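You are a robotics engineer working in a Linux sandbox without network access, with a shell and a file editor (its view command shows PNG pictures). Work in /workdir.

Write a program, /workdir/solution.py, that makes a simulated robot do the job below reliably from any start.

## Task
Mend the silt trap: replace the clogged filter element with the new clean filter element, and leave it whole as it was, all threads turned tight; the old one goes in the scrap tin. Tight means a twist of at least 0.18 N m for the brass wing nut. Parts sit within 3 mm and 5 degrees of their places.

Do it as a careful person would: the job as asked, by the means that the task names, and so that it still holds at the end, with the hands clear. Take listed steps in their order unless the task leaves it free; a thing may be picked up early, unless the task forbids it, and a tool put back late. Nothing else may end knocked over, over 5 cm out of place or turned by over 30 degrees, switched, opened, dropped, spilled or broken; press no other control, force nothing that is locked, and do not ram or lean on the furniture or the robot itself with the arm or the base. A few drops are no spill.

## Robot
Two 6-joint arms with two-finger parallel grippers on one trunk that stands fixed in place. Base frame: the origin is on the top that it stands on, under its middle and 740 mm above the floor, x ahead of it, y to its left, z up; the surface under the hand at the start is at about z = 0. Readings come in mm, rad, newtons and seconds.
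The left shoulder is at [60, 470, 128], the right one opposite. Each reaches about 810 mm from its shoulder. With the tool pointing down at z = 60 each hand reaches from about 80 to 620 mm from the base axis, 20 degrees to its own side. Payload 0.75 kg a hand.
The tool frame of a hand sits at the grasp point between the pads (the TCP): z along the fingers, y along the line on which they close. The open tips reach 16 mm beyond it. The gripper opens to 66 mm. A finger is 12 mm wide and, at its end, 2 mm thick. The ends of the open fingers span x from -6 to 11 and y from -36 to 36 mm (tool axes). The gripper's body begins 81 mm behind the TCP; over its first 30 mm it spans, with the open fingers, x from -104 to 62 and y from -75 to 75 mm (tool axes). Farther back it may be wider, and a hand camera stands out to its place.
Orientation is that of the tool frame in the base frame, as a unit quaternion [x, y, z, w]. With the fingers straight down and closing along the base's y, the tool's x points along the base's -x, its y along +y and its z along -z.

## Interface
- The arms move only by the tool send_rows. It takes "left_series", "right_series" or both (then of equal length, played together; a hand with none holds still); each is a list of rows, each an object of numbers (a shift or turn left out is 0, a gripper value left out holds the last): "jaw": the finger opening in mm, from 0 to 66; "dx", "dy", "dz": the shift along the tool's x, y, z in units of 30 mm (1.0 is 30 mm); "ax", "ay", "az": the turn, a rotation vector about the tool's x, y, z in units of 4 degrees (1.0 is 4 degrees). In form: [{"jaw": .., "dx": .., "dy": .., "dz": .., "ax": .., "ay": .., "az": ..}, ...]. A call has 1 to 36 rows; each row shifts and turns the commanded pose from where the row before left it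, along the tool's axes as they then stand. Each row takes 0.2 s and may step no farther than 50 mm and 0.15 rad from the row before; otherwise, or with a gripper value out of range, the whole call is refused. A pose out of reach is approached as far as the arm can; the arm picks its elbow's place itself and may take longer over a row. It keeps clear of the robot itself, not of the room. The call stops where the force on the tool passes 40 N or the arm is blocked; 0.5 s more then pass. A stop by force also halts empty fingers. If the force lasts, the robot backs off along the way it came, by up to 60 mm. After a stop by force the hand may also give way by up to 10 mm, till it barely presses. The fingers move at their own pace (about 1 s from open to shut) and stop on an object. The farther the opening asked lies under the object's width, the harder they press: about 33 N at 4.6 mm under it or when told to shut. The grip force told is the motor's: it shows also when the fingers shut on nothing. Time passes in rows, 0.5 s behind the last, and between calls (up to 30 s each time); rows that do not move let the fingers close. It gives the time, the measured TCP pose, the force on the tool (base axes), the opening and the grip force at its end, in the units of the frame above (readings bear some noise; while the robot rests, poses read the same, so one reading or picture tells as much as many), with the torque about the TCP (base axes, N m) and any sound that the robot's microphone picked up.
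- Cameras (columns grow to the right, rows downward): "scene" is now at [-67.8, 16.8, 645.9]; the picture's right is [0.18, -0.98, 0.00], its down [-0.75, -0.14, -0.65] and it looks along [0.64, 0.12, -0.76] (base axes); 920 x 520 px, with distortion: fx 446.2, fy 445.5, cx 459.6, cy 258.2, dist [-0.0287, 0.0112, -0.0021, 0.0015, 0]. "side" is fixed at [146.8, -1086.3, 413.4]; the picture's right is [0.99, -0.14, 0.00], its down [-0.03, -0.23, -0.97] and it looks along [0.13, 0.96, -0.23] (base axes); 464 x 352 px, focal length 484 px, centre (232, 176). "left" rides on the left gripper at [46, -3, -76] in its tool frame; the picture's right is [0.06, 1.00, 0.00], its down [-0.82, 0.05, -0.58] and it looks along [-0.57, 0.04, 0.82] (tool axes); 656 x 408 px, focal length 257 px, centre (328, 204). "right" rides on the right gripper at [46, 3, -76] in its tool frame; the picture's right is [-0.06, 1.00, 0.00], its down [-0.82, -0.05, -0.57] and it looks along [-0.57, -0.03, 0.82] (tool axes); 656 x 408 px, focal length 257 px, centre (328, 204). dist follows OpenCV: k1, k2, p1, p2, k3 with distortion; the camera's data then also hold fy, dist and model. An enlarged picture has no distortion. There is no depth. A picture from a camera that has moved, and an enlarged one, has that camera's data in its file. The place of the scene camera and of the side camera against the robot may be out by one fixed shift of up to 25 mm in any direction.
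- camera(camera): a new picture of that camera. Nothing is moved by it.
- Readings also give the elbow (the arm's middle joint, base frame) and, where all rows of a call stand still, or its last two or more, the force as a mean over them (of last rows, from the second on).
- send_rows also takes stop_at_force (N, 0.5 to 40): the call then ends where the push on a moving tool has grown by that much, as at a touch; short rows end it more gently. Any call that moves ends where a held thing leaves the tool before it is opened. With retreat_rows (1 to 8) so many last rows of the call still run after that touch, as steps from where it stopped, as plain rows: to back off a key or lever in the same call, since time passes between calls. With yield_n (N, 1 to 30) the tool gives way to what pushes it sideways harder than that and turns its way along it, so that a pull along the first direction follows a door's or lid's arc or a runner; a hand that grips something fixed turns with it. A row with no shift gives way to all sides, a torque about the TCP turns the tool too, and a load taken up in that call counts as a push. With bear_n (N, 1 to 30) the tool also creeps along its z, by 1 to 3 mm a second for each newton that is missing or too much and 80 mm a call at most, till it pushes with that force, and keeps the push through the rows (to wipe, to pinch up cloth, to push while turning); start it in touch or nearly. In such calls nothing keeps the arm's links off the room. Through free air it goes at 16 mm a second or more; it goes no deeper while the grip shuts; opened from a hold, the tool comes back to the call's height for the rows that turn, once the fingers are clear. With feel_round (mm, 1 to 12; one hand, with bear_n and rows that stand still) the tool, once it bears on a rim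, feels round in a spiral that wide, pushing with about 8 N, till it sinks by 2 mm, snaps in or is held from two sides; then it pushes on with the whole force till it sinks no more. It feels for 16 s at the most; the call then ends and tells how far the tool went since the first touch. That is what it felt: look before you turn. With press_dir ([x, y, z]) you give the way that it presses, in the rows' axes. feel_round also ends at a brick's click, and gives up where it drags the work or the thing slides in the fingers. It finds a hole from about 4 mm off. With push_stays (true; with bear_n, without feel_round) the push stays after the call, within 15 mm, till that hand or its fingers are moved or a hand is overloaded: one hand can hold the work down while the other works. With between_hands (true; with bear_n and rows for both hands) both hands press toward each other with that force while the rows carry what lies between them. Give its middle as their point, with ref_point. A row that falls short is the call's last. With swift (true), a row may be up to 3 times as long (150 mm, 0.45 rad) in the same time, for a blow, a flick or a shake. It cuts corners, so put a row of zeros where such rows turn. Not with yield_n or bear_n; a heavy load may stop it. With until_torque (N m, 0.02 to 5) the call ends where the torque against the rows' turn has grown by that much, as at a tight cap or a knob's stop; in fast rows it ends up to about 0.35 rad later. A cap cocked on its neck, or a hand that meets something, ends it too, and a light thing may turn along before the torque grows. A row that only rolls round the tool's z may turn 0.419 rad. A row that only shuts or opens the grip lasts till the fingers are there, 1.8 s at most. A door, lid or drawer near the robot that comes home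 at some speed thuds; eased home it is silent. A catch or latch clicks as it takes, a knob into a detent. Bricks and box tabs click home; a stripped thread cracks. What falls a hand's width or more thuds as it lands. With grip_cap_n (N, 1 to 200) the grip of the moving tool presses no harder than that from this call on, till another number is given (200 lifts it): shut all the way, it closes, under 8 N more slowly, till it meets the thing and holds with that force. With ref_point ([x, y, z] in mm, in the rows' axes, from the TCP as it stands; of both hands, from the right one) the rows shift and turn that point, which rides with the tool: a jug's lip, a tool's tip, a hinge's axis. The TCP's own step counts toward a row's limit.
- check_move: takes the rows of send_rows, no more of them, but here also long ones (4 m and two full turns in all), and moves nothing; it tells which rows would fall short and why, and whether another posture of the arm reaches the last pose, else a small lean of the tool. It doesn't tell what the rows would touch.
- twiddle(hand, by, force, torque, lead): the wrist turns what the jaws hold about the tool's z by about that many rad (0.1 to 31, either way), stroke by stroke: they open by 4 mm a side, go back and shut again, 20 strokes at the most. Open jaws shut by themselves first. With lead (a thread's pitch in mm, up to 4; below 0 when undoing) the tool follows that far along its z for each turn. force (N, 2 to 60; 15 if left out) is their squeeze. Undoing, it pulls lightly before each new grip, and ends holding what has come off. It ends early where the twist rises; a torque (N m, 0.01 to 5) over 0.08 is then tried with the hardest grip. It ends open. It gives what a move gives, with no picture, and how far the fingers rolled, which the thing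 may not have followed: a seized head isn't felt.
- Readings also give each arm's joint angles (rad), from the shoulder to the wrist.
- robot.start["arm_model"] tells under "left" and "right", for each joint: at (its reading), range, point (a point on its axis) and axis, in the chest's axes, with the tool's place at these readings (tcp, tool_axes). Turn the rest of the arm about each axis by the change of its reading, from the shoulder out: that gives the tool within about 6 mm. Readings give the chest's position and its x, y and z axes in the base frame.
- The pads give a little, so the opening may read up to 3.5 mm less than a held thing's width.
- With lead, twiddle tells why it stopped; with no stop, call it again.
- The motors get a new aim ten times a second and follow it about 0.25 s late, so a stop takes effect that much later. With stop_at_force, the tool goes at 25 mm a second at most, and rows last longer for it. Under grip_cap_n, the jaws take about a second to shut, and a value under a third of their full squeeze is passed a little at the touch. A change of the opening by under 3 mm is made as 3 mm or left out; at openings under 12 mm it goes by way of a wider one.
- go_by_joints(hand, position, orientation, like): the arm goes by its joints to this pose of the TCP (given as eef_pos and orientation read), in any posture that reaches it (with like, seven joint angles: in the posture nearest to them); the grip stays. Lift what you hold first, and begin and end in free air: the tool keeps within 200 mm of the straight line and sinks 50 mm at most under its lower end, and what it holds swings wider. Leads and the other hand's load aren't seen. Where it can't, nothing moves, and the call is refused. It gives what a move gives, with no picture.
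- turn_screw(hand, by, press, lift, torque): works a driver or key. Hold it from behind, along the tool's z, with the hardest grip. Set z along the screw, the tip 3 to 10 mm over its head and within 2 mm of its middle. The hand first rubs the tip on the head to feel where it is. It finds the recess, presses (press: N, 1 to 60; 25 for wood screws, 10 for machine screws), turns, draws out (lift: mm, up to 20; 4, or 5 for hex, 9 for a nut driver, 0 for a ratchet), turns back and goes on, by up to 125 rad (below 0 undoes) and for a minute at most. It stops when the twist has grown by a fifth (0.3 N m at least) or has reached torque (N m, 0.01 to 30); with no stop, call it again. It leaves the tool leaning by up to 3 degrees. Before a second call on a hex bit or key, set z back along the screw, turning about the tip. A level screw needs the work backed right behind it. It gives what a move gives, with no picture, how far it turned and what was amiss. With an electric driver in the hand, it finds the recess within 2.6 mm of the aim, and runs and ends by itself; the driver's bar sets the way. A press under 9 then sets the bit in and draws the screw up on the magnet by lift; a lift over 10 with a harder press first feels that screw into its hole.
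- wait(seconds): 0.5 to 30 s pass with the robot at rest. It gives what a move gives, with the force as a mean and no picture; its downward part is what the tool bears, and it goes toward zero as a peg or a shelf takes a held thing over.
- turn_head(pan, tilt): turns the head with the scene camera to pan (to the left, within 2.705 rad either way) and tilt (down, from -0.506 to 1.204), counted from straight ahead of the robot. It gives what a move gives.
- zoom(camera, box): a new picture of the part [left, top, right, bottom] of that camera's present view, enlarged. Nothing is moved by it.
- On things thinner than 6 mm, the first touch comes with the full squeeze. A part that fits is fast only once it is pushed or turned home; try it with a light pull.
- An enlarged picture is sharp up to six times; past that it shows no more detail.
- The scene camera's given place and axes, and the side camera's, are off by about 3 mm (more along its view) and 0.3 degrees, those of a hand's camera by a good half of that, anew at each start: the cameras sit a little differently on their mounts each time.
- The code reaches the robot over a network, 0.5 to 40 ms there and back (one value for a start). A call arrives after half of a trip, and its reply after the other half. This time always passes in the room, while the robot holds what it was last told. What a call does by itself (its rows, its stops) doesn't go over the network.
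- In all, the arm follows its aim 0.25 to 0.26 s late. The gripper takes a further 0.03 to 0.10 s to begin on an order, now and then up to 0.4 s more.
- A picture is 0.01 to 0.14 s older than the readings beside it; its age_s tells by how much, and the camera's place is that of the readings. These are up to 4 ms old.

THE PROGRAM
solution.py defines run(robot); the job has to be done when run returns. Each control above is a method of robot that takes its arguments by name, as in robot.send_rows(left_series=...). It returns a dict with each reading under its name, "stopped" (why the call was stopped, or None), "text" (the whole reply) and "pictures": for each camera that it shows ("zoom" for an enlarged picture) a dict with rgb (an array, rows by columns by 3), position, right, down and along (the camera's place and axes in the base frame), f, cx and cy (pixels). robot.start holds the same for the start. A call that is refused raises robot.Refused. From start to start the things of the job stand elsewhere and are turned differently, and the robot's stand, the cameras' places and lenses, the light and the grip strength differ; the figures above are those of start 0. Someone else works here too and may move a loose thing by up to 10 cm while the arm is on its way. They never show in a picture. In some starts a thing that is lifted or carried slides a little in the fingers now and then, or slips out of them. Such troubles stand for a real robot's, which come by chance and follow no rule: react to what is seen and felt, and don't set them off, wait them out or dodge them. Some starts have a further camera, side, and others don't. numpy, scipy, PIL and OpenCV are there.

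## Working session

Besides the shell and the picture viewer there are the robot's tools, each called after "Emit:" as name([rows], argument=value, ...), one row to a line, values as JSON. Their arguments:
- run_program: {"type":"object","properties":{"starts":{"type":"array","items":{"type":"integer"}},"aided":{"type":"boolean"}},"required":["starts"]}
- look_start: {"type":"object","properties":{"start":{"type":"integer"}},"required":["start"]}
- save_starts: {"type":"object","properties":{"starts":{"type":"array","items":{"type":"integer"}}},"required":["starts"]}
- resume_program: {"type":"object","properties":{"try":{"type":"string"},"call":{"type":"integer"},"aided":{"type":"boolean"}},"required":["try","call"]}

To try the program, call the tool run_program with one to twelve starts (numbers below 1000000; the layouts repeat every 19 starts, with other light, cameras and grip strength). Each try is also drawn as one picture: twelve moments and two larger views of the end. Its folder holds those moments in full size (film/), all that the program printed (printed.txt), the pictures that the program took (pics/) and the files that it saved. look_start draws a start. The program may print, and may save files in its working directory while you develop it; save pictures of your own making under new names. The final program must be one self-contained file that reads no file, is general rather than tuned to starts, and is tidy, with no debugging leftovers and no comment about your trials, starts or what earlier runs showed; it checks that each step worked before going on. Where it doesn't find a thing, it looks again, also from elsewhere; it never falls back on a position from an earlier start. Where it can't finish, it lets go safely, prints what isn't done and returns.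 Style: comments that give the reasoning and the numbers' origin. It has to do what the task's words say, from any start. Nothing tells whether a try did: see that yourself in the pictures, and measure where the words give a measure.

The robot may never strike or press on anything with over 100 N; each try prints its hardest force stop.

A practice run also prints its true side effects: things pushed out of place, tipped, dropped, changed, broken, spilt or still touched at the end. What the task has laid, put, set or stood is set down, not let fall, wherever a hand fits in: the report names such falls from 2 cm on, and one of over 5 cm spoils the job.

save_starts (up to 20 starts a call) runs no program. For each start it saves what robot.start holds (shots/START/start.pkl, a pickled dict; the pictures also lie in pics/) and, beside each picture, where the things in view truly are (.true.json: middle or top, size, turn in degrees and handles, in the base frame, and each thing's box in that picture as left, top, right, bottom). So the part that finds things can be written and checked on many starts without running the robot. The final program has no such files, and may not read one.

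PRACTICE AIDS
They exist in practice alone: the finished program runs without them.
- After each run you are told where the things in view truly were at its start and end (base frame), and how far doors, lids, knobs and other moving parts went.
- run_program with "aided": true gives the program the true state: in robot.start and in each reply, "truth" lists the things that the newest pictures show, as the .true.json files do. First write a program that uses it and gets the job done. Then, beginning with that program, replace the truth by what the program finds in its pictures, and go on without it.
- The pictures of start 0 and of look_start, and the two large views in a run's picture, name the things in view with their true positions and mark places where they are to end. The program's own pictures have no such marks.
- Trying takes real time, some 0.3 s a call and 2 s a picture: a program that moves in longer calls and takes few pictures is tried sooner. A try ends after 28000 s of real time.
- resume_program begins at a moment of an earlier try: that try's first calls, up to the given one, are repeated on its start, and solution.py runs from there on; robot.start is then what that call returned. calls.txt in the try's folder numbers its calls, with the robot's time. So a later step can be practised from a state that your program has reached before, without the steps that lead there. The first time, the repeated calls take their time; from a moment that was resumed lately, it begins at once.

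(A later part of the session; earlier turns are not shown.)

Emit:
run_program(starts=[2,3,7,8,9,10,11,12,13,14,15,16], aided=true)

```text
start 2: the program ran to its end; ended at 748 s after 537 calls; force stops 0; side effects: none; picture: runs/021_start2/film.png
truly, at the start (base frame, mm): clean filter element middle [221.0, 195.0, 38.0], turned -140.0 degrees; silt trap bowl middle [285.0, -70.0, 90.0], turned -90.0 degrees; brass wing nut middle [285.0, -70.0, 141.0], turned -90.0 degrees; scrap tin top [320.0, -260.0, 13.0], turned -90.0 degrees; silt trap head middle [285.0, -70.0, 80.0], turned -90.0 degrees; scrap tin middle [320.0, -260.0, 24.0], turned -90.0 degrees; silt trap board middle [340.0, -50.0, 5.0], turned -90.0 degrees; silt trap leaflet middle [687.0, -23.0, 133.0], turned -94.0 degrees
truly, at the end (base frame, mm): clean filter element middle [286.0, -69.0, 78.0], turned -19.0 degrees; pressure disc middle [429.0, -16.0, 16.0], turned -87.0 degrees; silt trap bowl middle [146.0, -249.0, 41.0], turned -90.0 degrees; brass wing nut middle [125.0, -160.0, 10.0], turned 121.0 degrees; clogged filter element middle [319.0, -258.0, 42.0], turned -90.0 degrees; scrap tin top [320.0, -260.0, 13.0], turned -90.0 degrees; scrap tin middle [320.0, -260.0, 24.0], turned -90.0 degrees; jar of marmalade middle [610.0, -550.0, 170.0], turned 170.0 degrees; silt trap head middle [285.0, -70.0, 80.0], turned -90.0 degrees; silt trap board middle [340.0, -50.0, 5.0], turned -90.0 degrees
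.0 ttilt 0
  fit 127 [511 t=729] scene bowl f2300 0.74 mid [ 142.9 -250.3   41.9] up [-0.001, 0.001, 1.0] yaw -0.7 moved [ 1.7 -1.   1. ] 0.2s | err [-3.1 -1.3  0.9] tyaw -90.0 ttilt 0
  fit 128 [513 t=730] scene pressure disc f2329 0.83 mid [426.1 -16.5  15.2] up [0.0, -0.0, 1.0] yaw -0.0 moved [ 0.  0. -0.] 0.1s | err [-2.9 -0.5 -0.8] tyaw -87.0 ttilt 0
  fit 129 [515 t=732] scene clogged element f2322 0.68 mid [ 316.7 -258.8   41.7] up [-0.001, -0.001, 1.0] yaw -2.0 moved [ 2.1  1.6 -0. ] 0.2s | err [-2.3 -0.8 -0.3] tyaw -90.0 ttilt 0
  fit 130 [517 t=733] scene clean element f2333 0.72 mid [282.5 -70.6  77.5] up [-0.0, -0.001, 1.0] yaw 118.3 moved [ 0.3  0.4 -0. ] 0.1s | err [-3.5 -1.6 -0.5] tyaw -19.0 ttilt 0
[517 t=733] put_on pressure disc
Looking again: the pressure disc can't be gripped where it is.
[517 t=733] free_hands
      go r [ 276. -424.  250.] trims 0 miss [-0.3  1.4 -0. ] [0. 0. 0.] F [2.4, -0.6, 1.4] w 65.9
      go l [283. 442. 254.] trims 0 miss [-0. -0. -0.] [ 0. -0.  0.] F [1.9, 0.0, -0.6] w 65.9
[521 t=737] look_round
  fit 131 [523 t=738] scene scrap tin f2320 0.96 mid [ 315.2 -259.6   27.2] up [-0.006, -0.004, 1.0] yaw 0.3 moved [1.5 2.3 0.5] 0.2s | err [-4.8  0.4  3.2] tyaw -90.0 ttilt 0
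  fit 132 [525 t=739] scene wing nut f2306 0.88 mid [ 121.9 -161.5    9.7] up [0.001, -0.0, 1.0] yaw 31.5 moved [ 1.4 -2.2  0.9] 0.3s | err [-3.1 -1.5 -0.3] tyaw 121.0 ttilt 0
  fit 133 [527 t=740] scene bowl f2300 0.72 mid [ 142.9 -250.3   41.9] up [-0.001, 0.001, 1.0] yaw -0.7 moved [ 1.7 -1.   1.1] 0.1s | err [-3.1 -1.3  0.9] tyaw -90.0 ttilt 0
  fit 134 [529 t=742] scene pressure disc f2329 0.84 mid [426.1 -16.5  15.2] up [0.0, -0.0, 1.0] yaw 0.0 moved [ 0.  0. -0.] 0.2s | err [-2.9 -0.5 -0.8] tyaw -87.0 ttilt 0
  fit 135 [531 t=743] scene clogged element f2322 0.68 mid [ 316.7 -258.8   41.7] up [-0.001, -0.001, 1.0] yaw -2.0 moved [ 2.1  1.6 -0. ] 0.1s | err [-2.3 -0.8 -0.3] tyaw -90.0 ttilt 0
  fit 136 [533 t=744] scene clean element f2333 0.72 mid [282.6 -70.6  77.4] up [0.0, -0.001, 1.0] yaw 118.3 moved [ 0.4  0.4 -0.1] 0.2s | err [-3.4 -1.6 -0.6] tyaw -19.0 ttilt 0
[533 t=744] free_hands
      go r [ 275. -423.  250.] trims 0 miss [-0.5  1.5  0.1] [-0.  -0.  -0.1] F [2.3, -0.2, 0.0] w 65.9
      go l [283. 442. 254.] trims 0 miss [-0.1 -0.   0.1] [-0. -0. -0.] F [1.3, -0.6, -0.5] w 65.9
Giving up: too much has gone wrong. Not done: fit the pressure disc; fit the bowl; fit the wing nut; tighten the wing nut.
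END t=748 calls 537 fits 136

start 3: the program ran to its end; ended at 790 s after 569 calls; force stops 0; side effects: none; picture: runs/021_start3/film.png
truly, at the start (base frame, mm): clean filter element middle [132.0, 67.0, 22.0], turned 80.0 degrees; silt trap bowl middle [285.0, 30.0, 90.0], turned -90.0 degrees; brass wing nut middle [285.0, 30.0, 141.0], turned -90.0 degrees; scrap tin top [320.0, -160.0, 13.0], turned -90.0 degrees; scrap tin middle [320.0, -160.0, 24.0], turned -90.0 degrees; silt trap head middle [285.0, 30.0, 80.0], turned -90.0 degrees; silt trap board middle [340.0, 50.0, 5.0], turned -90.0 degrees; silt trap leaflet middle [702.0, 62.0, 133.0], turned -91.0 degrees; jar of marmalade middle [610.0, -450.0, 170.0], turned 170.0 degrees
truly, at the end (base frame, mm): clean filter element middle [111.0, -26.0, 29.0], turned -143.0 degrees; pressure disc middle [116.0, 229.0, 7.0], turned -92.0 degrees; silt trap bowl middle [236.0, 191.0, 50.0], turned -90.0 degrees; brass wing nut middle [134.0, 141.0, 10.0], turned 90.0 degrees; clogged filter element middle [318.0, -159.0, 42.0], turned -90.0 degrees; scrap tin top [320.0, -160.0, 13.0], turned -90.0 degrees; jar of marmalade middle [610.0, -450.0, 170.0], turned 170.0 degrees; scrap tin middle [320.0, -160.0, 24.0], turned -90.0 degrees; uncapped honey frame middle [600.0, -695.0, 220.0], turned 0.0 degrees; jar of rosella jam middle [710.0, -450.0, 170.0], turned 170.0 degrees
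 [543 t=772] scene bowl f2529 0.78 mid [240.4 189.3  48.3] up [-0.002, 0.0, 1.0] yaw 0.2 moved [-0.4 -0.6 -1.1] 0.2s | err [ 4.4 -1.7 -1.7] tyaw -90.0 ttilt 0
  fit 132 [545 t=773] scene pressure disc f2491 0.85 mid [119.5 226.2   5.7] up [-0.0, -0.0, 1.0] yaw -0.1 moved [-0.8 -1.7 -0.9] 0.1s | err [ 3.5 -2.8 -1.3] tyaw -92.0 ttilt 0
  fit 133 [547 t=774] scene clogged element f2544 0.77 mid [ 324.6 -161.7   41.4] up [-0.0, 0.002, 1.0] yaw -1.1 moved [ 0.4 -0.1 -0.6] 0.1s | err [ 6.6 -2.7 -0.6] tyaw -90.0 ttilt 0
  fit 134 [549 t=775] scene clean element f2529 0.82 mid [116.3 -29.   28.6] up [-0.002, 0.002, 1.0] yaw -2.6 moved [ 0.1 -0.  -0.3] 0.2s | err [ 5.3 -3.  -0.4] tyaw -143.0 ttilt 0
Looking again: the clean element can't be gripped where it is.
[549 t=775] free_hands
      go l [285. 442. 253.] trims 0 miss [ 0.  -0.7  0.2] [ 0. -0.  0.] F [0.5, 1.9, -0.5] w 65.9
      go r [ 289. -448.  252.] trims 0 miss [ 0.  -0.2 -0. ] [ 0.   0.  -0.1] F [-0.2, 0.2, 1.0] w 65.9
[553 t=779] look_round
  fit 135 [555 t=780] scene scrap tin f2544 0.80 mid [ 327.9 -163.5   22.6] up [0.007, 0.0, 1.0] yaw 0.3 moved [ 1.1 -0.3 -1.1] 0.2s | err [ 7.9 -3.5 -1.4] tyaw -90.0 ttilt 0
  fit 136 [557 t=781] scene wing nut f2510 0.92 mid [138.7 137.7   8. ] up [0.001, 0.001, 1.0] yaw 0.0 moved [-0.2 -1.4 -0.6] 0.3s | err [ 4.7 -3.3 -2. ] tyaw 90.0 ttilt 0
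  fit 137 [559 t=782] scene bowl f2529 0.80 mid [240.5 189.4  48.2] up [-0.002, 0.0, 1.0] yaw 0.2 moved [-0.4 -0.5 -1.2] 0.2s | err [ 4.5 -1.6 -1.8] tyaw -90.0 ttilt 0
  fit 138 [561 t=784] scene pressure disc f2491 0.85 mid [119.5 226.2   5.7] up [-0.0, -0.0, 1.0] yaw -0.1 moved [-0.8 -1.7 -0.9] 0.1s | err [ 3.5 -2.8 -1.3] tyaw -92.0 ttilt 0
  fit 139 [563 t=785] scene clogged element f2544 0.78 mid [ 324.6 -161.7   41.4] up [-0.0, 0.002, 1.0] yaw -1.1 moved [ 0.4 -0.1 -0.6] 0.1s | err [ 6.6 -2.7 -0.6] tyaw -90.0 ttilt 0
  fit 140 [565 t=786] scene clean element f2529 0.82 mid [116.3 -29.   28.6] up [-0.003, 0.002, 1.0] yaw -2.6 moved [ 0.1 -0.1 -0.3] 0.1s | err [ 5.3 -3.  -0.4] tyaw -143.0 ttilt 0
[565 t=786] free_hands
      go l [285. 441. 253.] trims 0 miss [-0.1 -0.4 -0.1] [0.  0.  0.1] F [0.9, 1.8, 0.5] w 65.9
      go r [ 289. -449.  252.] trims 0 miss [ 0.  -0.4 -0. ] [0.  0.  0.1] F [2.2, 0.9, 3.3] w 65.9
Giving up: too much has gone wrong. Not done: bring the clean element within reach; fit the clean element; fit the pressure disc; fit the bowl; fit the wing nut; tighten the wing nut.
END t=790 calls 569 fits 140

start 7: the program ran to its end; ended at 998 s after 567 calls; force stops 0; side effects: none; picture: runs/021_start7/film.png
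truly, at the start (base frame, mm): clean filter element middle [361.0, 347.0, 38.0], turned 97.0 degrees; silt trap bowl middle [285.0, 30.0, 90.0], turned -90.0 degrees; brass wing nut middle [285.0, 30.0, 141.0], turned -90.0 degrees; scrap tin top [320.0, -160.0, 13.0], turned -90.0 degrees; silt trap head middle [285.0, 30.0, 80.0], turned -90.0 degrees; scrap tin middle [320.0, -160.0, 24.0], turned -90.0 degrees; silt trap board middle [340.0, 50.0, 5.0], turned -90.0 degrees
truly, at the end (base frame, mm): clean filter element middle [286.0, 29.0, 78.0], turned 97.0 degrees; silt trap bowl middle [285.0, 29.0, 90.0], turned -90.0 degrees; brass wing nut middle [285.0, 30.0, 141.0], turned 62.0 degrees; clogged filter element middle [319.0, -161.0, 42.0], turned 90.0 degrees; scrap tin top [320.0, -160.0, 13.0], turned -90.0 degrees; jar of marmalade middle [610.0, -450.0, 170.0], turned 170.0 degrees; scrap tin middle [320.0, -160.0, 24.0], turned -90.0 degrees; uncapped honey frame middle [600.0, -695.0, 220.0], turned 0.0 degrees; jar of rosella jam middle [710.0, -450.0, 170.0], turned 170.0 degrees
.  139.8] up [-0.001, 0.0, 1.0] yaw -38.4 moved [ 0.1  0.  -0.5] 0.9s | err [ 0.4 -5.  -2.2] tyaw 52.0 ttilt 0
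      roll -0.30 -> 1.71 Tz 0.01 F [-1.0, 3.2, -2.1] w 26.9
      roll -3.70 -> -1.99 Tz 0.01 F [-0.2, -0.4, -0.6] w 27.3
  fit 102 [539 t=956] left wing nut f669 0.87 mid [285.4  25.1 139.2] up [-0.001, -0.0, 1.0] yaw -36.9 moved [-0.   0.1 -0.6] 0.8s | err [ 0.4 -4.9 -1.8] tyaw -126.0 ttilt 0
      roll -0.30 -> 1.73 Tz 0.00 F [1.7, -3.7, 0.6] w 26.5
   [545 t=971] STOP/TEXT stopped in row 27 (left hand): the torque grew by the amount asked; the commanded pose is now the measured one {'left': ([286.0, 32.4, 154.2], 26.5)}
      roll -3.73 -> -1.63 Tz 0.00 F [3.1, -4.1, 2.8] w 26.5
      roll -0.04 -> -1.65 Tz 0.12 F [-4.6, 8.7, -4.2] w 26.9
      roll -0.04 -> -1.68 Tz 0.19 F [3.1, -7.6, 5.6] w 27.3
      roll -0.04 -> -1.72 Tz 0.21 F [-3.8, 8.3, 1.2] w 27.3
      roll -0.04 -> -1.76 Tz 0.26 F [3.6, -7.7, 5.1] w 27.3
      roll -0.04 -> -1.80 Tz 0.31 F [3.8, -9.2, 5.7] w 27.7
      roll -0.04 -> -1.83 Tz 0.35 F [3.3, -8.0, 6.0] w 27.7
      roll -0.04 -> -1.87 Tz 0.34 F [-2.9, 6.9, -5.2] w 27.7
      roll -0.04 -> -1.91 Tz 0.38 F [3.6, -8.6, 6.1] w 27.7
  fit 103 [556 t=982] left wing nut f678 0.88 mid [285.5  25.  139.2] up [-0.001, -0.0, 1.0] yaw -29.1 moved [ 0.1 -0.  -0. ] 0.9s | err [ 0.5 -5.  -1.8] tyaw 62.0 ttilt 0
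      go l [284.  25. 194.] trims 0 miss [ 2.1  1.1 -2. ] [ 0.4 -0.   0.6] F [-1.4, 1.1, -2.0] w 57.7
Done: tighten the wing nut.
[557 t=985] look_round
[557 t=985] cross left [290. 446. 250.]/-0
      go l [286.  26. 250.] trims 0 miss [ 0.3 -0.1  0.7] [0.3 0.  0.3] F [1.0, -1.3, 0.0] w 57.7
      go l [290. 446. 250.] trims 0 miss [-2.3  0.3 -0.4] [0.2 0.2 0.3] F [2.2, -1.2, 0.1] w 57.7
  fit 104 [561 t=994] scene scrap tin f2314 0.57 mid [ 322.4 -163.1   24.8] up [0.002, -0.0, 1.0] yaw 0.1 moved [-2.8 -3.8 -1. ] 0.2s | err [ 2.4 -3.1  0.8] tyaw -90.0 ttilt 0
  fit 105 [563 t=996] scene wing nut f2314 0.89 mid [286.8  24.1 140. ] up [0.001, 0.0, 1.0] yaw -28.5 moved [ 1.3 -0.9  0.8] 0.2s | err [ 1.8 -5.9 -1. ] tyaw 62.0 ttilt 0
  fit 106 [565 t=997] scene bowl f2312 0.82 mid [287.1  23.4  88.8] up [-0.0, -0.001, 1.0] yaw -0.3 moved [ 0.4 -1.3  0. ] 0.2s | err [ 2.1 -5.6 -1.2] tyaw -90.0 ttilt 0
  fit 107 [567 t=998] scene clogged element f2312 0.77 mid [ 322.3 -166.2   39.8] up [-0.002, -0.002, 1.0] yaw 179.0 moved [-4.1 -7.7 -1.8] 0.2s | err [ 3.3 -5.2 -2.2] tyaw 90.0 ttilt 0
The trap is mended.
END t=998 calls 567 fits 107

start 8: the program ran to its end; ended at 1560 s after 1013 calls; force stops 0; side effects: none; picture: runs/021_start8/film.png
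truly, at the start (base frame, mm): clean filter element middle [214.0, 237.0, 38.0], turned 82.0 degrees; silt trap bowl middle [285.0, -20.0, 90.0], turned -90.0 degrees; brass wing nut middle [285.0, -20.0, 141.0], turned -90.0 degrees; scrap tin top [320.0, -210.0, 13.0], turned -90.0 degrees; silt trap head middle [285.0, -20.0, 80.0], turned -90.0 degrees; scrap tin middle [320.0, -210.0, 24.0], turned -90.0 degrees; silt trap board middle [340.0, 0.0, 5.0], turned -90.0 degrees; silt trap leaflet middle [681.0, 12.0, 133.0], turned -95.0 degrees
truly, at the end (base frame, mm): clean filter element middle [286.0, -20.0, 78.0], turned 79.0 degrees; pressure disc middle [285.0, -20.0, 114.0], turned -90.0 degrees; silt trap bowl middle [141.0, -199.0, 41.0], turned -90.0 degrees; brass wing nut middle [122.0, -109.0, 10.0], turned 120.0 degrees; clogged filter element middle [241.0, -188.0, 38.0], turned -15.0 degrees; scrap tin top [343.0, -210.0, 13.0], turned -93.0 degrees; scrap tin middle [343.0, -210.0, 24.0], turned -93.0 degrees; jar of marmalade middle [610.0, -500.0, 170.0], turned 170.0 degrees; uncapped honey frame middle [600.0, -745.0, 220.0], turned 0.0 degrees; jar of rosella jam middle [710.0, -500.0, 170.0], turned 170.0 degrees
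ilt 0
      go r [ 253. -190.   72.] trims 1 miss [-1.  -0.7 -0.3] [-0.3 -0.  -0.2] F [-1.7, -2.4, -1.6] w 40.9
      go r [ 253. -190.   60.] trims 2 miss [-0.4  0.7  1.8] [ 0.3 -0.1 -0. ] F [-0.5, 0.1, -0.1] w 40.9
[988 t=1534] let_go right
      go r [ 253. -190.  117.] trims 0 miss [ 0.1 -0.7 -2.3] [-0.3 -0.1  0.1] F [-2.1, -4.0, -3.8] w 66.0
  fit 214 [991 t=1538] right clogged element f636 0.72 mid [ 249.4 -189.1   38.3] up [-0.003, -0.004, 1.0] yaw -150.7 moved [-0.3  0.1  0.6] 0.1s | err [ 8.4 -1.1  0.3] tyaw -15.0 ttilt 0
      go r [ 253. -190.  156.] trims 0 miss [ 0.1 -0.  -0.9] [ 0.1 -0.1 -0.2] F [2.2, 1.9, -0.2] w 66.0
      go l [265. 445. 254.] trims 0 miss [-0.1 -0.1 -0.3] [-0.   0.   0.1] F [7.3, -0.6, 5.2] w 66.0
[995 t=1543] look_round
[995 t=1543] cross right [ 290. -447.  250.]/-0
      go r [ 254. -190.  250.] trims 0 miss [ 0.2 -0.  -0.2] [ 0. -0. -0.] F [-2.8, -3.3, -3.7] w 66.0
      go r [ 290. -447.  250.] trims 0 miss [-0.7 -1.4  0.6] [-0.7 -0.3 -0. ] F [-1.9, 1.1, -1.1] w 66.0
  fit 215 [999 t=1550] scene scrap tin f2449 0.50 mid [ 411.9 -304.5   24. ] up [-0.001, 0.001, 1.0] yaw 0.1 moved [ 0.1  0.1 -0. ] 0.2s | err [ 68.9 -94.5   0. ] tyaw -93.0 ttilt 0
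  fit 216 [1001 t=1551] scene wing nut f2437 0.89 mid [ 131.  -111.6    9.6] up [0.001, 0.0, 1.0] yaw 30.6 moved [ 0.2 -2.3  0.4] 0.2s | err [ 9.  -2.6 -0.4] tyaw 120.0 ttilt 0
  fit 217 [1003 t=1552] scene bowl f2432 0.73 mid [ 150.1 -201.    41.8] up [-0.002, -0.001, 1.0] yaw -0.5 moved [ 0.6 -1.2  0.5] 0.2s | err [ 9.1 -2.   0.8] tyaw -90.0 ttilt 0
  fit 218 [1005 t=1554] scene pressure disc f2463 0.71 mid [293.3 -22.1 113.6] up [-0.0, -0.0, 1.0] yaw -0.7 moved [-0.3  0.1 -0.1] 0.1s | err [ 8.3 -2.1 -0.4] tyaw -90.0 ttilt 0
  fit 219 [1007 t=1555] scene clogged element f2451 0.68 mid [ 249.7 -189.9   38.2] up [-0.001, 0.002, 1.0] yaw -150.4 moved [ 0.3 -0.9 -0.2] 0.2s | err [ 8.7 -1.9  0.2] tyaw -15.0 ttilt 0
  fit 220 [1009 t=1556] scene clean element f2465 0.87 mid [293.  -21.5  77.1] up [-0.001, 0.001, 1.0] yaw 3.8 moved [-1.4  0.  -1.2] 0.2s | err [ 7.  -1.5 -0.9] tyaw 79.0 ttilt 0
[1009 t=1556] free_hands
      go r [ 290. -448.  251.] trims 0 miss [ 0.1 -0.2  0.1] [-0.5 -0.1  0.2] F [0.1, -0.3, -1.4] w 66.0
      go l [264. 444. 254.] trims 0 miss [-0.2  0.  -0.3] [ 0.  0. -0.] F [5.0, 0.7, 4.6] w 66.0
Giving up: too much has gone wrong. Not done: put the clogged element in the tin; fit the bowl; fit the wing nut; tighten the wing nut.
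END t=1560 calls 1013 fits 220

start 9: the program ran to its end; ended at 1001 s after 568 calls; force stops 0; side effects: none; picture: runs/021_start9/film.png
truly, at the start (base frame, mm): clean filter element middle [257.0, 251.0, 38.0], turned -166.0 degrees; silt trap bowl middle [285.0, -70.0, 90.0], turned -90.0 degrees; brass wing nut middle [285.0, -70.0, 141.0], turned -90.0 degrees; scrap tin top [320.0, -260.0, 13.0], turned -90.0 degrees; scrap tin middle [320.0, -260.0, 24.0], turned -90.0 degrees; silt trap head middle [285.0, -70.0, 80.0], turned -90.0 degrees; silt trap board middle [340.0, -50.0, 5.0], turned -90.0 degrees; silt trap leaflet middle [675.0, -12.0, 133.0], turned -93.0 degrees
truly, at the end (base frame, mm): clean filter element middle [286.0, -69.0, 78.0], turned 14.0 degrees; silt trap bowl middle [285.0, -70.0, 90.0], turned -86.0 degrees; brass wing nut middle [285.0, -70.0, 141.0], turned 1.0 degrees; clogged filter element middle [318.0, -259.0, 42.0], turned -90.0 degrees; scrap tin top [320.0, -260.0, 13.0], turned -90.0 degrees; scrap tin middle [320.0, -260.0, 24.0], turned -90.0 degrees; jar of marmalade middle [610.0, -550.0, 170.0], turned 170.0 degrees; jar of rosella jam middle [710.0, -550.0, 170.0], turned 170.0 degrees; silt trap head middle [285.0, -70.0, 80.0], turned -90.0 degrees
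3 [534 t=946] right wing nut f721 0.84 mid [275.8 -61.4 139.9] up [0.001, -0.001, 1.0] yaw 88.9 moved [-0.1 -0.  -0.5] 1.0s | err [-9.2  8.6 -2.1] tyaw -2.0 ttilt 0
      roll -0.30 -> 1.74 Tz 0.06 F [-6.0, -9.9, -6.5] w 27.4
      roll -3.74 -> -1.99 Tz 0.06 F [5.4, 7.3, 4.5] w 26.9
  fit 094 [542 t=962] right wing nut f734 0.85 mid [275.8 -61.6 139.5] up [0.001, -0.001, 1.0] yaw 86.5 moved [ 0.1 -0.2 -0.4] 1.1s | err [-9.2  8.4 -1.5] tyaw 176.0 ttilt 0
      roll -0.30 -> 1.70 Tz 0.06 F [1.0, 0.6, -0.1] w 27.4
   [547 t=976] STOP/TEXT stopped in row 28 (right hand): the torque grew by the amount asked; the commanded pose is now the measured one {'right': ([287.2, -66.4, 156.3], 25.7)}
      roll -3.70 -> -1.77 Tz 0.08 F [-2.2, -5.8, -3.2] w 25.7
      roll -0.04 -> -1.78 Tz 0.25 F [1.3, 3.1, 3.3] w 25.4
      roll -0.04 -> -1.82 Tz 0.27 F [0.0, -0.3, 2.3] w 25.7
      roll -0.04 -> -1.86 Tz 0.33 F [0.8, 0.6, 0.8] w 25.7
      roll -0.04 -> -1.91 Tz 0.27 F [2.2, 3.8, 3.2] w 25.9
      roll -0.04 -> -1.95 Tz 0.29 F [-0.6, -0.8, 2.6] w 26.2
      roll -0.04 -> -1.97 Tz 0.40 F [-4.4, -5.3, -1.1] w 26.2
      roll -0.04 -> -2.02 Tz 0.44 F [-3.3, -7.3, -2.1] w 26.2
  fit 095 [557 t=986] right wing nut f738 0.83 mid [275.8 -61.5 139. ] up [0.001, -0.001, 1.0] yaw 91.2 moved [-0.   0.1 -0.5] 1.1s | err [-9.2  8.5 -2. ] tyaw 1.0 ttilt 0
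      go r [277. -63. 195.] trims 0 miss [-0.5 -0.3 -2.4] [0.1 0.1 0.2] F [1.3, 3.8, 1.6] w 57.6
Done: tighten the wing nut.
[558 t=990] look_round
[558 t=990] cross right [ 290. -446.  250.]/-0
      go r [276. -63. 250.] trims 0 miss [ 0.6  0.9 -5. ] [-0.4  0.2  0.1] F [8.0, 14.8, 8.5] w 57.6
      go r [ 290. -446.  250.] trims 0 miss [ 0.6 -0.5  0.3] [-0.3 -0.  -0.1] F [0.5, -0.2, -1.7] w 57.6
  fit 096 [562 t=997] scene scrap tin f2672 0.68 mid [ 312.  -251.1   23.3] up [0.009, 0.001, 1.0] yaw -0.1 moved [-1.5  0.1 -3.1] 0.3s | err [-8.   8.9 -0.7] tyaw -90.0 ttilt 0
  fit 097 [564 t=999] scene wing nut f2682 0.85 mid [276.3 -61.3 139.5] up [-0.0, -0.0, 1.0] yaw 90.8 moved [0.5 0.1 0.5] 0.3s | err [-8.7  8.7 -1.5] tyaw 1.0 ttilt 0
  fit 098 [566 t=1000] scene bowl f2685 0.83 mid [276.4 -61.2  89.2] up [0.0, -0.001, 1.0] yaw 0.3 moved [ 0.1 -0.3  0.7] 0.2s | err [-8.6  8.8 -0.8] tyaw -86.0 ttilt 0
  fit 099 [568 t=1001] scene clogged element f2670 0.74 mid [ 310.9 -251.1   39.3] up [-0.0, -0.002, 1.0] yaw 0.7 moved [-3.  -1.  -1.5] 0.2s | err [-7.1  7.9 -2.7] tyaw -90.0 ttilt 0
The trap is mended.
END t=1001 calls 568 fits 99

start 10: the program ran to its end; ended at 986 s after 573 calls; force stops 0; side effects: none; picture: runs/021_start10/film.png
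truly, at the start (base frame, mm): clean filter element middle [210.0, 213.0, 38.0], turned 77.0 degrees; silt trap bowl middle [285.0, 30.0, 90.0], turned -90.0 degrees; brass wing nut middle [285.0, 30.0, 141.0], turned -90.0 degrees; scrap tin top [320.0, -160.0, 13.0], turned -90.0 degrees; scrap tin middle [320.0, -160.0, 24.0], turned -90.0 degrees; silt trap head middle [285.0, 30.0, 80.0], turned -90.0 degrees; silt trap board middle [340.0, 50.0, 5.0], turned -90.0 degrees; silt trap leaflet middle [679.0, 59.0, 133.0], turned -83.0 degrees; jar of marmalade middle [610.0, -450.0, 170.0], turned 170.0 degrees
truly, at the end (base frame, mm): clean filter element middle [286.0, 30.0, 78.0], turned 77.0 degrees; silt trap bowl middle [286.0, 30.0, 90.0], turned -90.0 degrees; brass wing nut middle [285.0, 30.0, 141.0], turned 63.0 degrees; clogged filter element middle [319.0, -159.0, 42.0], turned -90.0 degrees; scrap tin top [320.0, -160.0, 13.0], turned -90.0 degrees; jar of marmalade middle [610.0, -450.0, 170.0], turned 170.0 degrees; scrap tin middle [320.0, -160.0, 24.0], turned -90.0 degrees; uncapped honey frame middle [600.0, -695.0, 220.0], turned 0.0 degrees; jar of rosella jam middle [710.0, -450.0, 170.0], turned 170.0 degrees
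9, 0.1, 0.0] w 26.9
  fit 094 [537 t=929] left wing nut f694 0.88 mid [289.1  31.7 140.5] up [-0.001, -0.0, 1.0] yaw -39.0 moved [ 0.   0.  -0.4] 0.9s | err [ 4.1  1.7 -1.5] tyaw 51.0 ttilt 0
      roll -0.30 -> 1.68 Tz 0.02 F [1.5, -1.0, 0.0] w 26.6
      roll -3.68 -> -1.99 Tz 0.08 F [-5.1, 7.7, -4.6] w 26.9
  fit 095 [546 t=946] left wing nut f688 0.86 mid [289.2  31.8 139.9] up [-0.001, -0.0, 1.0] yaw -38.0 moved [ 0.1  0.1 -0.6] 0.9s | err [ 4.2  1.8 -1.1] tyaw -128.0 ttilt 0
      roll -0.30 -> 1.70 Tz 0.01 F [-4.4, 9.0, -4.4] w 26.6
   [552 t=961] STOP/TEXT stopped in row 27 (left hand): the torque grew by the amount asked; the commanded pose is now the measured one {'left': ([282.3, 30.0, 159.5], 26.9)}
      roll -3.70 -> -1.64 Tz 0.01 F [-4.1, 9.4, -5.3] w 26.9
      roll -0.04 -> -1.67 Tz 0.16 F [1.1, -2.2, 2.2] w 27.2
      roll -0.04 -> -1.71 Tz 0.23 F [4.3, -8.8, 6.9] w 27.4
      roll -0.04 -> -1.74 Tz 0.23 F [3.5, -8.5, 6.4] w 27.7
      roll -0.04 -> -1.78 Tz 0.28 F [0.9, -3.1, 2.7] w 27.7
      roll -0.04 -> -1.82 Tz 0.33 F [1.8, -4.8, 5.0] w 27.7
      roll -0.04 -> -1.86 Tz 0.35 F [1.9, -3.7, 4.6] w 27.7
      roll -0.04 -> -1.89 Tz 0.40 F [1.2, -4.5, 3.9] w 28.0
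  fit 096 [562 t=970] left wing nut f697 0.85 mid [289.4  31.5 139.3] up [-0.001, -0.0, 1.0] yaw -27.1 moved [ 0.2 -0.3 -0.5] 0.9s | err [ 4.4  1.5 -1.7] tyaw 63.0 ttilt 0
      go l [287.  32. 195.] trims 0 miss [ 0.4  0.3 -6.6] [0.5 0.3 0.2] F [6.1, -11.2, 4.9] w 57.7
Done: tighten the wing nut.
[563 t=974] look_round
[563 t=974] cross left [290. 447. 250.]/-0
      go l [288.  32. 250.] trims 0 miss [ 0.9  1.  -2.3] [0.3 0.1 0.3] F [-7.6, 14.5, -9.6] w 57.7
      go l [290. 447. 250.] trims 0 miss [ 1.2 -0.6 -0.4] [ 0.5  0.1 -0.2] F [2.6, -1.5, 2.4] w 57.7
  fit 097 [567 t=982] scene scrap tin f2281 0.93 mid [ 322.4 -157.3   27.8] up [0.0, 0.0, 1.0] yaw -0.2 moved [2.5 0.8 1.3] 0.2s | err [2.4 2.7 3.8] tyaw -90.0 ttilt 0
  fit 098 [569 t=984] scene wing nut f2283 0.84 mid [291.3  31.9 140.4] up [0.001, 0.0, 1.0] yaw -27.9 moved [1.9 0.4 1. ] 0.2s | err [ 6.3  1.9 -0.6] tyaw 63.0 ttilt 0
  fit 099 [571 t=985] scene bowl f2283 0.55 mid [292.7  32.2  89.4] up [0.001, -0.0, 1.0] yaw -0.1 moved [ 0.8 -1.4  0.6] 0.2s | err [ 6.7  2.2 -0.6] tyaw -90.0 ttilt 0
  fit 100 [573 t=986] scene clogged element f2278 0.76 mid [ 323.5 -157.    42.5] up [0.001, 0.001, 1.0] yaw 2.4 moved [2.8 0.5 1.1] 0.2s | err [4.5 2.  0.5] tyaw -90.0 ttilt 0
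The trap is mended.
END t=986 calls 573 fits 100

start 11: the program ran to its end; ended at 1153 s after 667 calls; force stops 0; side effects: none; picture: runs/021_start11/film.png
truly, at the start (base frame, mm): clean filter element middle [146.0, 159.0, 22.0], turned -85.0 degrees; silt trap bowl middle [285.0, 30.0, 90.0], turned -90.0 degrees; brass wing nut middle [285.0, 30.0, 141.0], turned -90.0 degrees; scrap tin top [320.0, -160.0, 13.0], turned -90.0 degrees; silt trap head middle [285.0, 30.0, 80.0], turned -90.0 degrees; scrap tin middle [320.0, -160.0, 24.0], turned -90.0 degrees; silt trap board middle [340.0, 50.0, 5.0], turned -90.0 degrees; silt trap leaflet middle [695.0, 75.0, 133.0], turned -88.0 degrees
truly, at the end (base frame, mm): clean filter element middle [284.0, 30.0, 78.0], turned -75.0 degrees; silt trap bowl middle [285.0, 29.0, 90.0], turned -91.0 degrees; brass wing nut middle [285.0, 30.0, 141.0], turned 5.0 degrees; clogged filter element middle [319.0, -160.0, 42.0], turned -90.0 degrees; scrap tin top [320.0, -160.0, 13.0], turned -90.0 degrees; jar of marmalade middle [610.0, -450.0, 170.0], turned 170.0 degrees; scrap tin middle [320.0, -160.0, 24.0], turned -90.0 degrees; uncapped honey frame middle [600.0, -695.0, 220.0], turned 0.0 degrees; jar of rosella jam middle [710.0, -450.0, 170.0], turned 170.0 degrees
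85.4  30.8 140.5] up [-0.001, 0.0, 1.0] yaw -38.8 moved [ 0.1 -0.3 -0.3] 1.0s | err [ 0.4  0.8 -1.5] tyaw -129.0 ttilt 0
      roll -0.30 -> 1.69 Tz 0.00 F [1.4, -3.7, 1.6] w 27.4
      roll -3.69 -> -1.99 Tz 0.08 F [4.1, -8.2, 3.6] w 26.9
  fit 111 [639 t=1115] left wing nut f631 0.90 mid [285.6  30.9 139.9] up [-0.001, 0.0, 1.0] yaw -37.6 moved [ 0.2  0.2 -0.6] 0.9s | err [ 0.6  0.9 -1.1] tyaw 52.0 ttilt 0
      roll -0.30 -> 1.71 Tz 0.01 F [0.7, -1.0, 0.4] w 27.2
   [645 t=1126] STOP/TEXT stopped in row 10 (left hand): the torque grew by the amount asked; the commanded pose is now the measured one {'left': ([286.3, 30.7, 155.5], 27.4)}
      roll -3.71 -> 0.56 Tz 0.00 F [3.8, -6.4, 2.7] w 27.4
      roll -0.04 -> 0.54 Tz 0.08 F [-4.2, 7.3, -6.1] w 27.6
      roll -0.04 -> 0.50 Tz 0.11 F [-4.0, 6.8, -5.5] w 27.8
      roll -0.04 -> 0.47 Tz 0.16 F [-1.5, 0.9, -1.4] w 25.9
      roll -0.04 -> 0.43 Tz 0.22 F [2.8, -7.0, 3.4] w 25.9
      roll -0.04 -> 0.39 Tz 0.21 F [-3.3, 4.9, -5.8] w 25.9
      roll -0.04 -> 0.35 Tz 0.27 F [-3.9, 4.9, -4.8] w 25.9
      roll -0.04 -> 0.31 Tz 0.34 F [2.9, -6.7, 4.8] w 25.9
      roll -0.04 -> 0.27 Tz 0.37 F [2.2, -6.8, 3.2] w 25.9
  fit 112 [656 t=1137] left wing nut f634 0.92 mid [286.4  30.5 140. ] up [0.001, -0.001, 1.0] yaw -85.3 moved [ 0.7 -0.5  0.1] 0.9s | err [ 1.4  0.5 -1. ] tyaw 5.0 ttilt 0
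      go l [287.  29. 195.] trims 0 miss [ 1.4 -0.4 -5.2] [0.8 0.1 0.4] F [4.0, -5.8, 0.8] w 57.8
Done: tighten the wing nut.
[657 t=1141] look_round
[657 t=1141] cross left [290. 446. 250.]/-0
      go l [289.  29. 250.] trims 0 miss [ 0.6  0.3 -2.5] [0.4 0.  0.5] F [5.7, -12.4, 7.3] w 57.8
      go l [290. 446. 250.] trims 0 miss [-3.9 -1.   0.7] [0.6 0.3 0.1] F [0.2, -1.7, -0.3] w 57.8
  fit 113 [661 t=1149] scene scrap tin f2298 0.78 mid [ 321.1 -159.1   25.6] up [0.007, 0.002, 1.0] yaw -0.1 moved [ 0.5 -0.2 -0.3] 0.3s | err [1.1 0.9 1.6] tyaw -90.0 ttilt 0
  fit 114 [663 t=1151] scene wing nut f2298 0.88 mid [286.3  31.4 140.1] up [0.0, 0.001, 1.0] yaw -85.3 moved [-0.1  0.9  0.1] 0.2s | err [ 1.3  1.4 -0.9] tyaw 5.0 ttilt 0
  fit 115 [665 t=1152] scene bowl f2298 0.69 mid [286.5  30.3  89.4] up [0.0, 0.001, 1.0] yaw 0.4 moved [-0.1  0.7  0. ] 0.2s | err [ 1.5  1.3 -0.6] tyaw -91.0 ttilt 0
  fit 116 [667 t=1153] scene clogged element f2296 0.79 mid [ 321.9 -159.5   40.5] up [-0.001, 0.002, 1.0] yaw -0.2 moved [-0.6 -0.8 -0.7] 0.1s | err [ 2.9  0.5 -1.5] tyaw -90.0 ttilt 0
The trap is mended.
END t=1153 calls 667 fits 116

start 12: the program ran to its end; ended at 1036 s after 615 calls; force stops 0; side effects: none; picture: runs/021_start12/film.png
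truly, at the start (base frame, mm): clean filter element middle [288.0, 256.0, 38.0], turned -30.0 degrees; silt trap bowl middle [285.0, 30.0, 90.0], turned -90.0 degrees; brass wing nut middle [285.0, 30.0, 141.0], turned -90.0 degrees; scrap tin top [320.0, -160.0, 13.0], turned -90.0 degrees; scrap tin middle [320.0, -160.0, 24.0], turned -90.0 degrees; silt trap head middle [285.0, 30.0, 80.0], turned -90.0 degrees; silt trap board middle [340.0, 50.0, 5.0], turned -90.0 degrees
truly, at the end (base frame, mm): clean filter element middle [285.0, 29.0, 78.0], turned -30.0 degrees; silt trap bowl middle [286.0, 29.0, 90.0], turned -90.0 degrees; brass wing nut middle [285.0, 30.0, 141.0], turned 1.0 degrees; clogged filter element middle [319.0, -161.0, 42.0], turned 90.0 degrees; scrap tin top [320.0, -160.0, 13.0], turned -90.0 degrees; jar of marmalade middle [610.0, -450.0, 170.0], turned 170.0 degrees; scrap tin middle [320.0, -160.0, 24.0], turned -90.0 degrees; uncapped honey frame middle [600.0, -695.0, 220.0], turned 0.0 degrees; jar of rosella jam middle [710.0, -450.0, 170.0], turned 170.0 degrees
9s | err [ 1.7 -7.3 -2.6] tyaw -125.0 ttilt 0
      roll -0.30 -> 1.76 Tz 0.03 F [1.2, -1.0, -0.1] w 26.7
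      roll -3.76 -> -1.99 Tz 0.02 F [-2.2, 5.0, -3.0] w 27.1
  fit 101 [586 t=996] left wing nut f657 0.88 mid [286.6  22.6 139. ] up [-0.001, 0.0, 1.0] yaw -35.8 moved [-0.1 -0.1 -0.4] 0.8s | err [ 1.6 -7.4 -2. ] tyaw 55.0 ttilt 0
      roll -0.30 -> 1.75 Tz 0.03 F [3.4, -7.7, 2.3] w 26.7
   [592 t=1008] STOP/TEXT stopped in row 11 (left hand): the torque grew by the amount asked; the commanded pose is now the measured one {'left': ([292.8, 33.5, 154.9], 26.7)}
      roll -3.75 -> 0.45 Tz -0.01 F [2.0, -6.0, 3.7] w 26.7
      roll -0.04 -> 0.43 Tz 0.12 F [-1.7, 1.8, -4.5] w 27.3
      roll -0.04 -> 0.40 Tz 0.19 F [-2.6, 5.9, -3.5] w 27.5
      roll -0.04 -> 0.36 Tz 0.21 F [-2.5, 5.3, -3.7] w 27.5
      roll -0.04 -> 0.32 Tz 0.24 F [-3.4, 5.4, -5.1] w 27.5
      roll -0.04 -> 0.28 Tz 0.22 F [-1.9, 4.2, -2.9] w 27.5
      roll -0.04 -> 0.24 Tz 0.35 F [-1.5, -0.9, -1.3] w 27.7
      roll -0.04 -> 0.21 Tz 0.35 F [-1.5, 2.1, -2.1] w 27.7
      roll -0.04 -> 0.17 Tz 0.38 F [-1.3, -0.2, -0.3] w 27.7
      roll -0.04 -> 0.13 Tz 0.40 F [-1.8, 0.3, -0.6] w 27.7
  fit 102 [604 t=1020] left wing nut f670 0.89 mid [287.9  21.5 138.5] up [0.001, -0.001, 1.0] yaw 90.6 moved [ 1.2 -1.1 -0.5] 0.9s | err [ 2.9 -8.5 -2.5] tyaw 1.0 ttilt 0
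      go l [289.  21. 194.] trims 0 miss [-0.6 -0.8  1.8] [0.2 0.  0.3] F [0.6, -0.4, -0.2] w 57.8
Done: tighten the wing nut.
[605 t=1023] look_round
[605 t=1023] cross left [290. 446. 250.]/-0
      go l [288.  20. 250.] trims 0 miss [-0.5 -0.5  1.7] [-0.  -0.   0.1] F [-4.1, 7.4, -5.2] w 57.8
      go l [290. 446. 250.] trims 0 miss [-3.8 -0.7 -3.1] [0.4 0.1 0.6] F [-1.0, -0.6, -2.1] w 57.8
  fit 103 [609 t=1032] scene scrap tin f2130 0.68 mid [ 320.2 -167.4   27. ] up [0.001, -0.002, 1.0] yaw 0.0 moved [-0.5 -4.3  0.6] 0.2s | err [ 0.2 -7.4  3. ] tyaw -90.0 ttilt 0
  fit 104 [611 t=1033] scene wing nut f2128 0.72 mid [288.7  21.5 139.1] up [0.0, 0.0, 1.0] yaw 91.5 moved [ 0.8 -0.   0.6] 0.3s | err [ 3.7 -8.5 -1.9] tyaw 1.0 ttilt 0
  fit 105 [613 t=1035] scene bowl f2128 0.70 mid [289.4  20.9  88.8] up [0.0, -0.001, 1.0] yaw -0.6 moved [ 0.2 -0.1  0.6] 0.1s | err [ 3.4 -8.1 -1.2] tyaw -90.0 ttilt 0
  fit 106 [615 t=1036] scene clogged element f2130 0.83 mid [ 321.  -168.6   41.9] up [-0.001, -0.001, 1.0] yaw -177.8 moved [-0.7 -5.1 -0.1] 0.2s | err [ 2.  -7.6 -0.1] tyaw 90.0 ttilt 0
The trap is mended.
END t=1036 calls 615 fits 106

start 13: the program ran to its end; ended at 1067 s after 630 calls; force stops 0; side effects: none; picture: runs/021_start13/film.png
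truly, at the start (base frame, mm): clean filter element middle [196.0, 134.0, 38.0], turned -43.0 degrees; silt trap bowl middle [285.0, -70.0, 90.0], turned -90.0 degrees; brass wing nut middle [285.0, -70.0, 141.0], turned -90.0 degrees; scrap tin top [320.0, -260.0, 13.0], turned -90.0 degrees; scrap tin middle [320.0, -260.0, 24.0], turned -90.0 degrees; silt trap head middle [285.0, -70.0, 80.0], turned -90.0 degrees; silt trap board middle [340.0, -50.0, 5.0], turned -90.0 degrees; silt trap leaflet middle [674.0, -41.0, 133.0], turned -98.0 degrees
truly, at the end (base frame, mm): clean filter element middle [286.0, -69.0, 78.0], turned 51.0 degrees; silt trap bowl middle [284.0, -69.0, 90.0], turned -90.0 degrees; brass wing nut middle [285.0, -70.0, 141.0], turned 58.0 degrees; clogged filter element middle [319.0, -258.0, 42.0], turned -90.0 degrees; scrap tin top [320.0, -260.0, 13.0], turned -90.0 degrees; scrap tin middle [320.0, -260.0, 24.0], turned -90.0 degrees; jar of marmalade middle [610.0, -550.0, 170.0], turned 170.0 degrees; silt trap head middle [285.0, -70.0, 80.0], turned -90.0 degrees; jar of rosella jam middle [710.0, -550.0, 170.0], turned 170.0 degrees
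0.001, -0.001, 1.0] yaw 88.1 moved [ 0.  -0.  -0.6] 1.0s | err [-1.   4.6 -1.7] tyaw -3.0 ttilt 0
      roll -0.30 -> 1.75 Tz 0.03 F [2.7, 5.8, 3.0] w 26.6
      roll -3.74 -> -2.00 Tz 0.05 F [3.4, 4.3, 3.6] w 26.8
  fit 115 [603 t=1029] right wing nut f756 0.85 mid [284.2 -65.2 139.9] up [0.001, -0.001, 1.0] yaw 86.8 moved [ 0.2  0.1 -0.4] 1.1s | err [-0.8  4.8 -1.1] tyaw 176.0 ttilt 0
      roll -0.30 -> 1.72 Tz 0.04 F [2.6, 3.0, 1.3] w 26.6
   [608 t=1041] STOP/TEXT stopped in row 20 (right hand): the torque grew by the amount asked; the commanded pose is now the measured one {'right': ([289.0, -72.8, 153.2], 26.6)}
      roll -3.72 -> -0.70 Tz 0.01 F [-4.2, -7.0, -4.7] w 26.6
      roll -0.04 -> -0.73 Tz 0.17 F [-0.6, -1.0, 0.8] w 27.4
      roll -0.04 -> -0.76 Tz 0.27 F [2.7, 3.9, 1.5] w 27.5
      roll -0.04 -> -0.80 Tz 0.28 F [-2.7, -6.5, -5.7] w 27.7
      roll -0.04 -> -0.84 Tz 0.28 F [2.8, 3.7, 1.8] w 27.7
      roll -0.04 -> -0.88 Tz 0.33 F [2.3, 2.5, 1.1] w 27.7
      roll -0.04 -> -0.91 Tz 0.35 F [1.9, 2.8, 1.9] w 27.9
      roll -0.04 -> -0.95 Tz 0.38 F [-0.3, 0.0, -0.9] w 28.1
      roll -0.04 -> -0.99 Tz 0.44 F [3.2, 4.5, 4.6] w 28.3
  fit 116 [619 t=1051] right wing nut f719 0.80 mid [284.2 -64.9 139.7] up [0.001, 0.0, 1.0] yaw -31.6 moved [ 0.1  0.3 -0.3] 1.0s | err [-0.8  5.1 -1.3] tyaw 58.0 ttilt 0
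      go r [285. -66. 194.] trims 0 miss [ 0.  -0.  -5.3] [-0.4  0.2  0. ] F [2.6, 6.0, 2.7] w 57.6
Done: tighten the wing nut.
[620 t=1055] look_round
[620 t=1055] cross right [ 290. -447.  250.]/-0
      go r [285. -66. 250.] trims 0 miss [-0.6 -1.  -3. ] [-0.3  0.2  0.2] F [0.3, 1.9, 1.1] w 57.6
      go r [ 290. -447.  250.] trims 0 miss [ 0.4  0.9 -1.9] [-0.2  0.3 -0.1] F [3.0, 0.7, 0.6] w 57.6
  fit 117 [624 t=1063] scene scrap tin f2434 0.86 mid [ 316.2 -253.3   26.2] up [-0.004, -0.0, 1.0] yaw 0.0 moved [-3.2  0.7 -0.6] 0.2s | err [-3.8  6.7  2.2] tyaw -90.0 ttilt 0
  fit 118 [626 t=1064] scene wing nut f2441 0.89 mid [284.3 -64.3 139.5] up [0.001, -0.0, 1.0] yaw -32.5 moved [ 0.1  0.6 -0.2] 0.3s | err [-0.7  5.7 -1.5] tyaw 58.0 ttilt 0
  fit 119 [628 t=1066] scene bowl f2443 0.73 mid [283.6 -63.3  89.1] up [0.001, -0.001, 1.0] yaw 1.0 moved [ 0.4  0.9 -0.1] 0.2s | err [-0.4  5.7 -0.9] tyaw -90.0 ttilt 0
  fit 120 [630 t=1067] scene clogged element f2436 0.76 mid [ 318.2 -252.8   39.9] up [0.001, 0.001, 1.0] yaw 0.8 moved [-2.6  0.  -1.7] 0.2s | err [-0.8  5.2 -2.1] tyaw -90.0 ttilt 0
The trap is mended.
END t=1067 calls 630 fits 120

start 14: the program ran to its end; ended at 1026 s after 574 calls; force stops 0; side effects: none; picture: runs/021_start14/film.png
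truly, at the start (base frame, mm): clean filter element middle [369.0, 184.0, 38.0], turned 3.0 degrees; silt trap bowl middle [285.0, -70.0, 90.0], turned -90.0 degrees; brass wing nut middle [285.0, -70.0, 141.0], turned -90.0 degrees; scrap tin top [320.0, -260.0, 13.0], turned -90.0 degrees; scrap tin middle [320.0, -260.0, 24.0], turned -90.0 degrees; silt trap head middle [285.0, -70.0, 80.0], turned -90.0 degrees; silt trap board middle [340.0, -50.0, 5.0], turned -90.0 degrees
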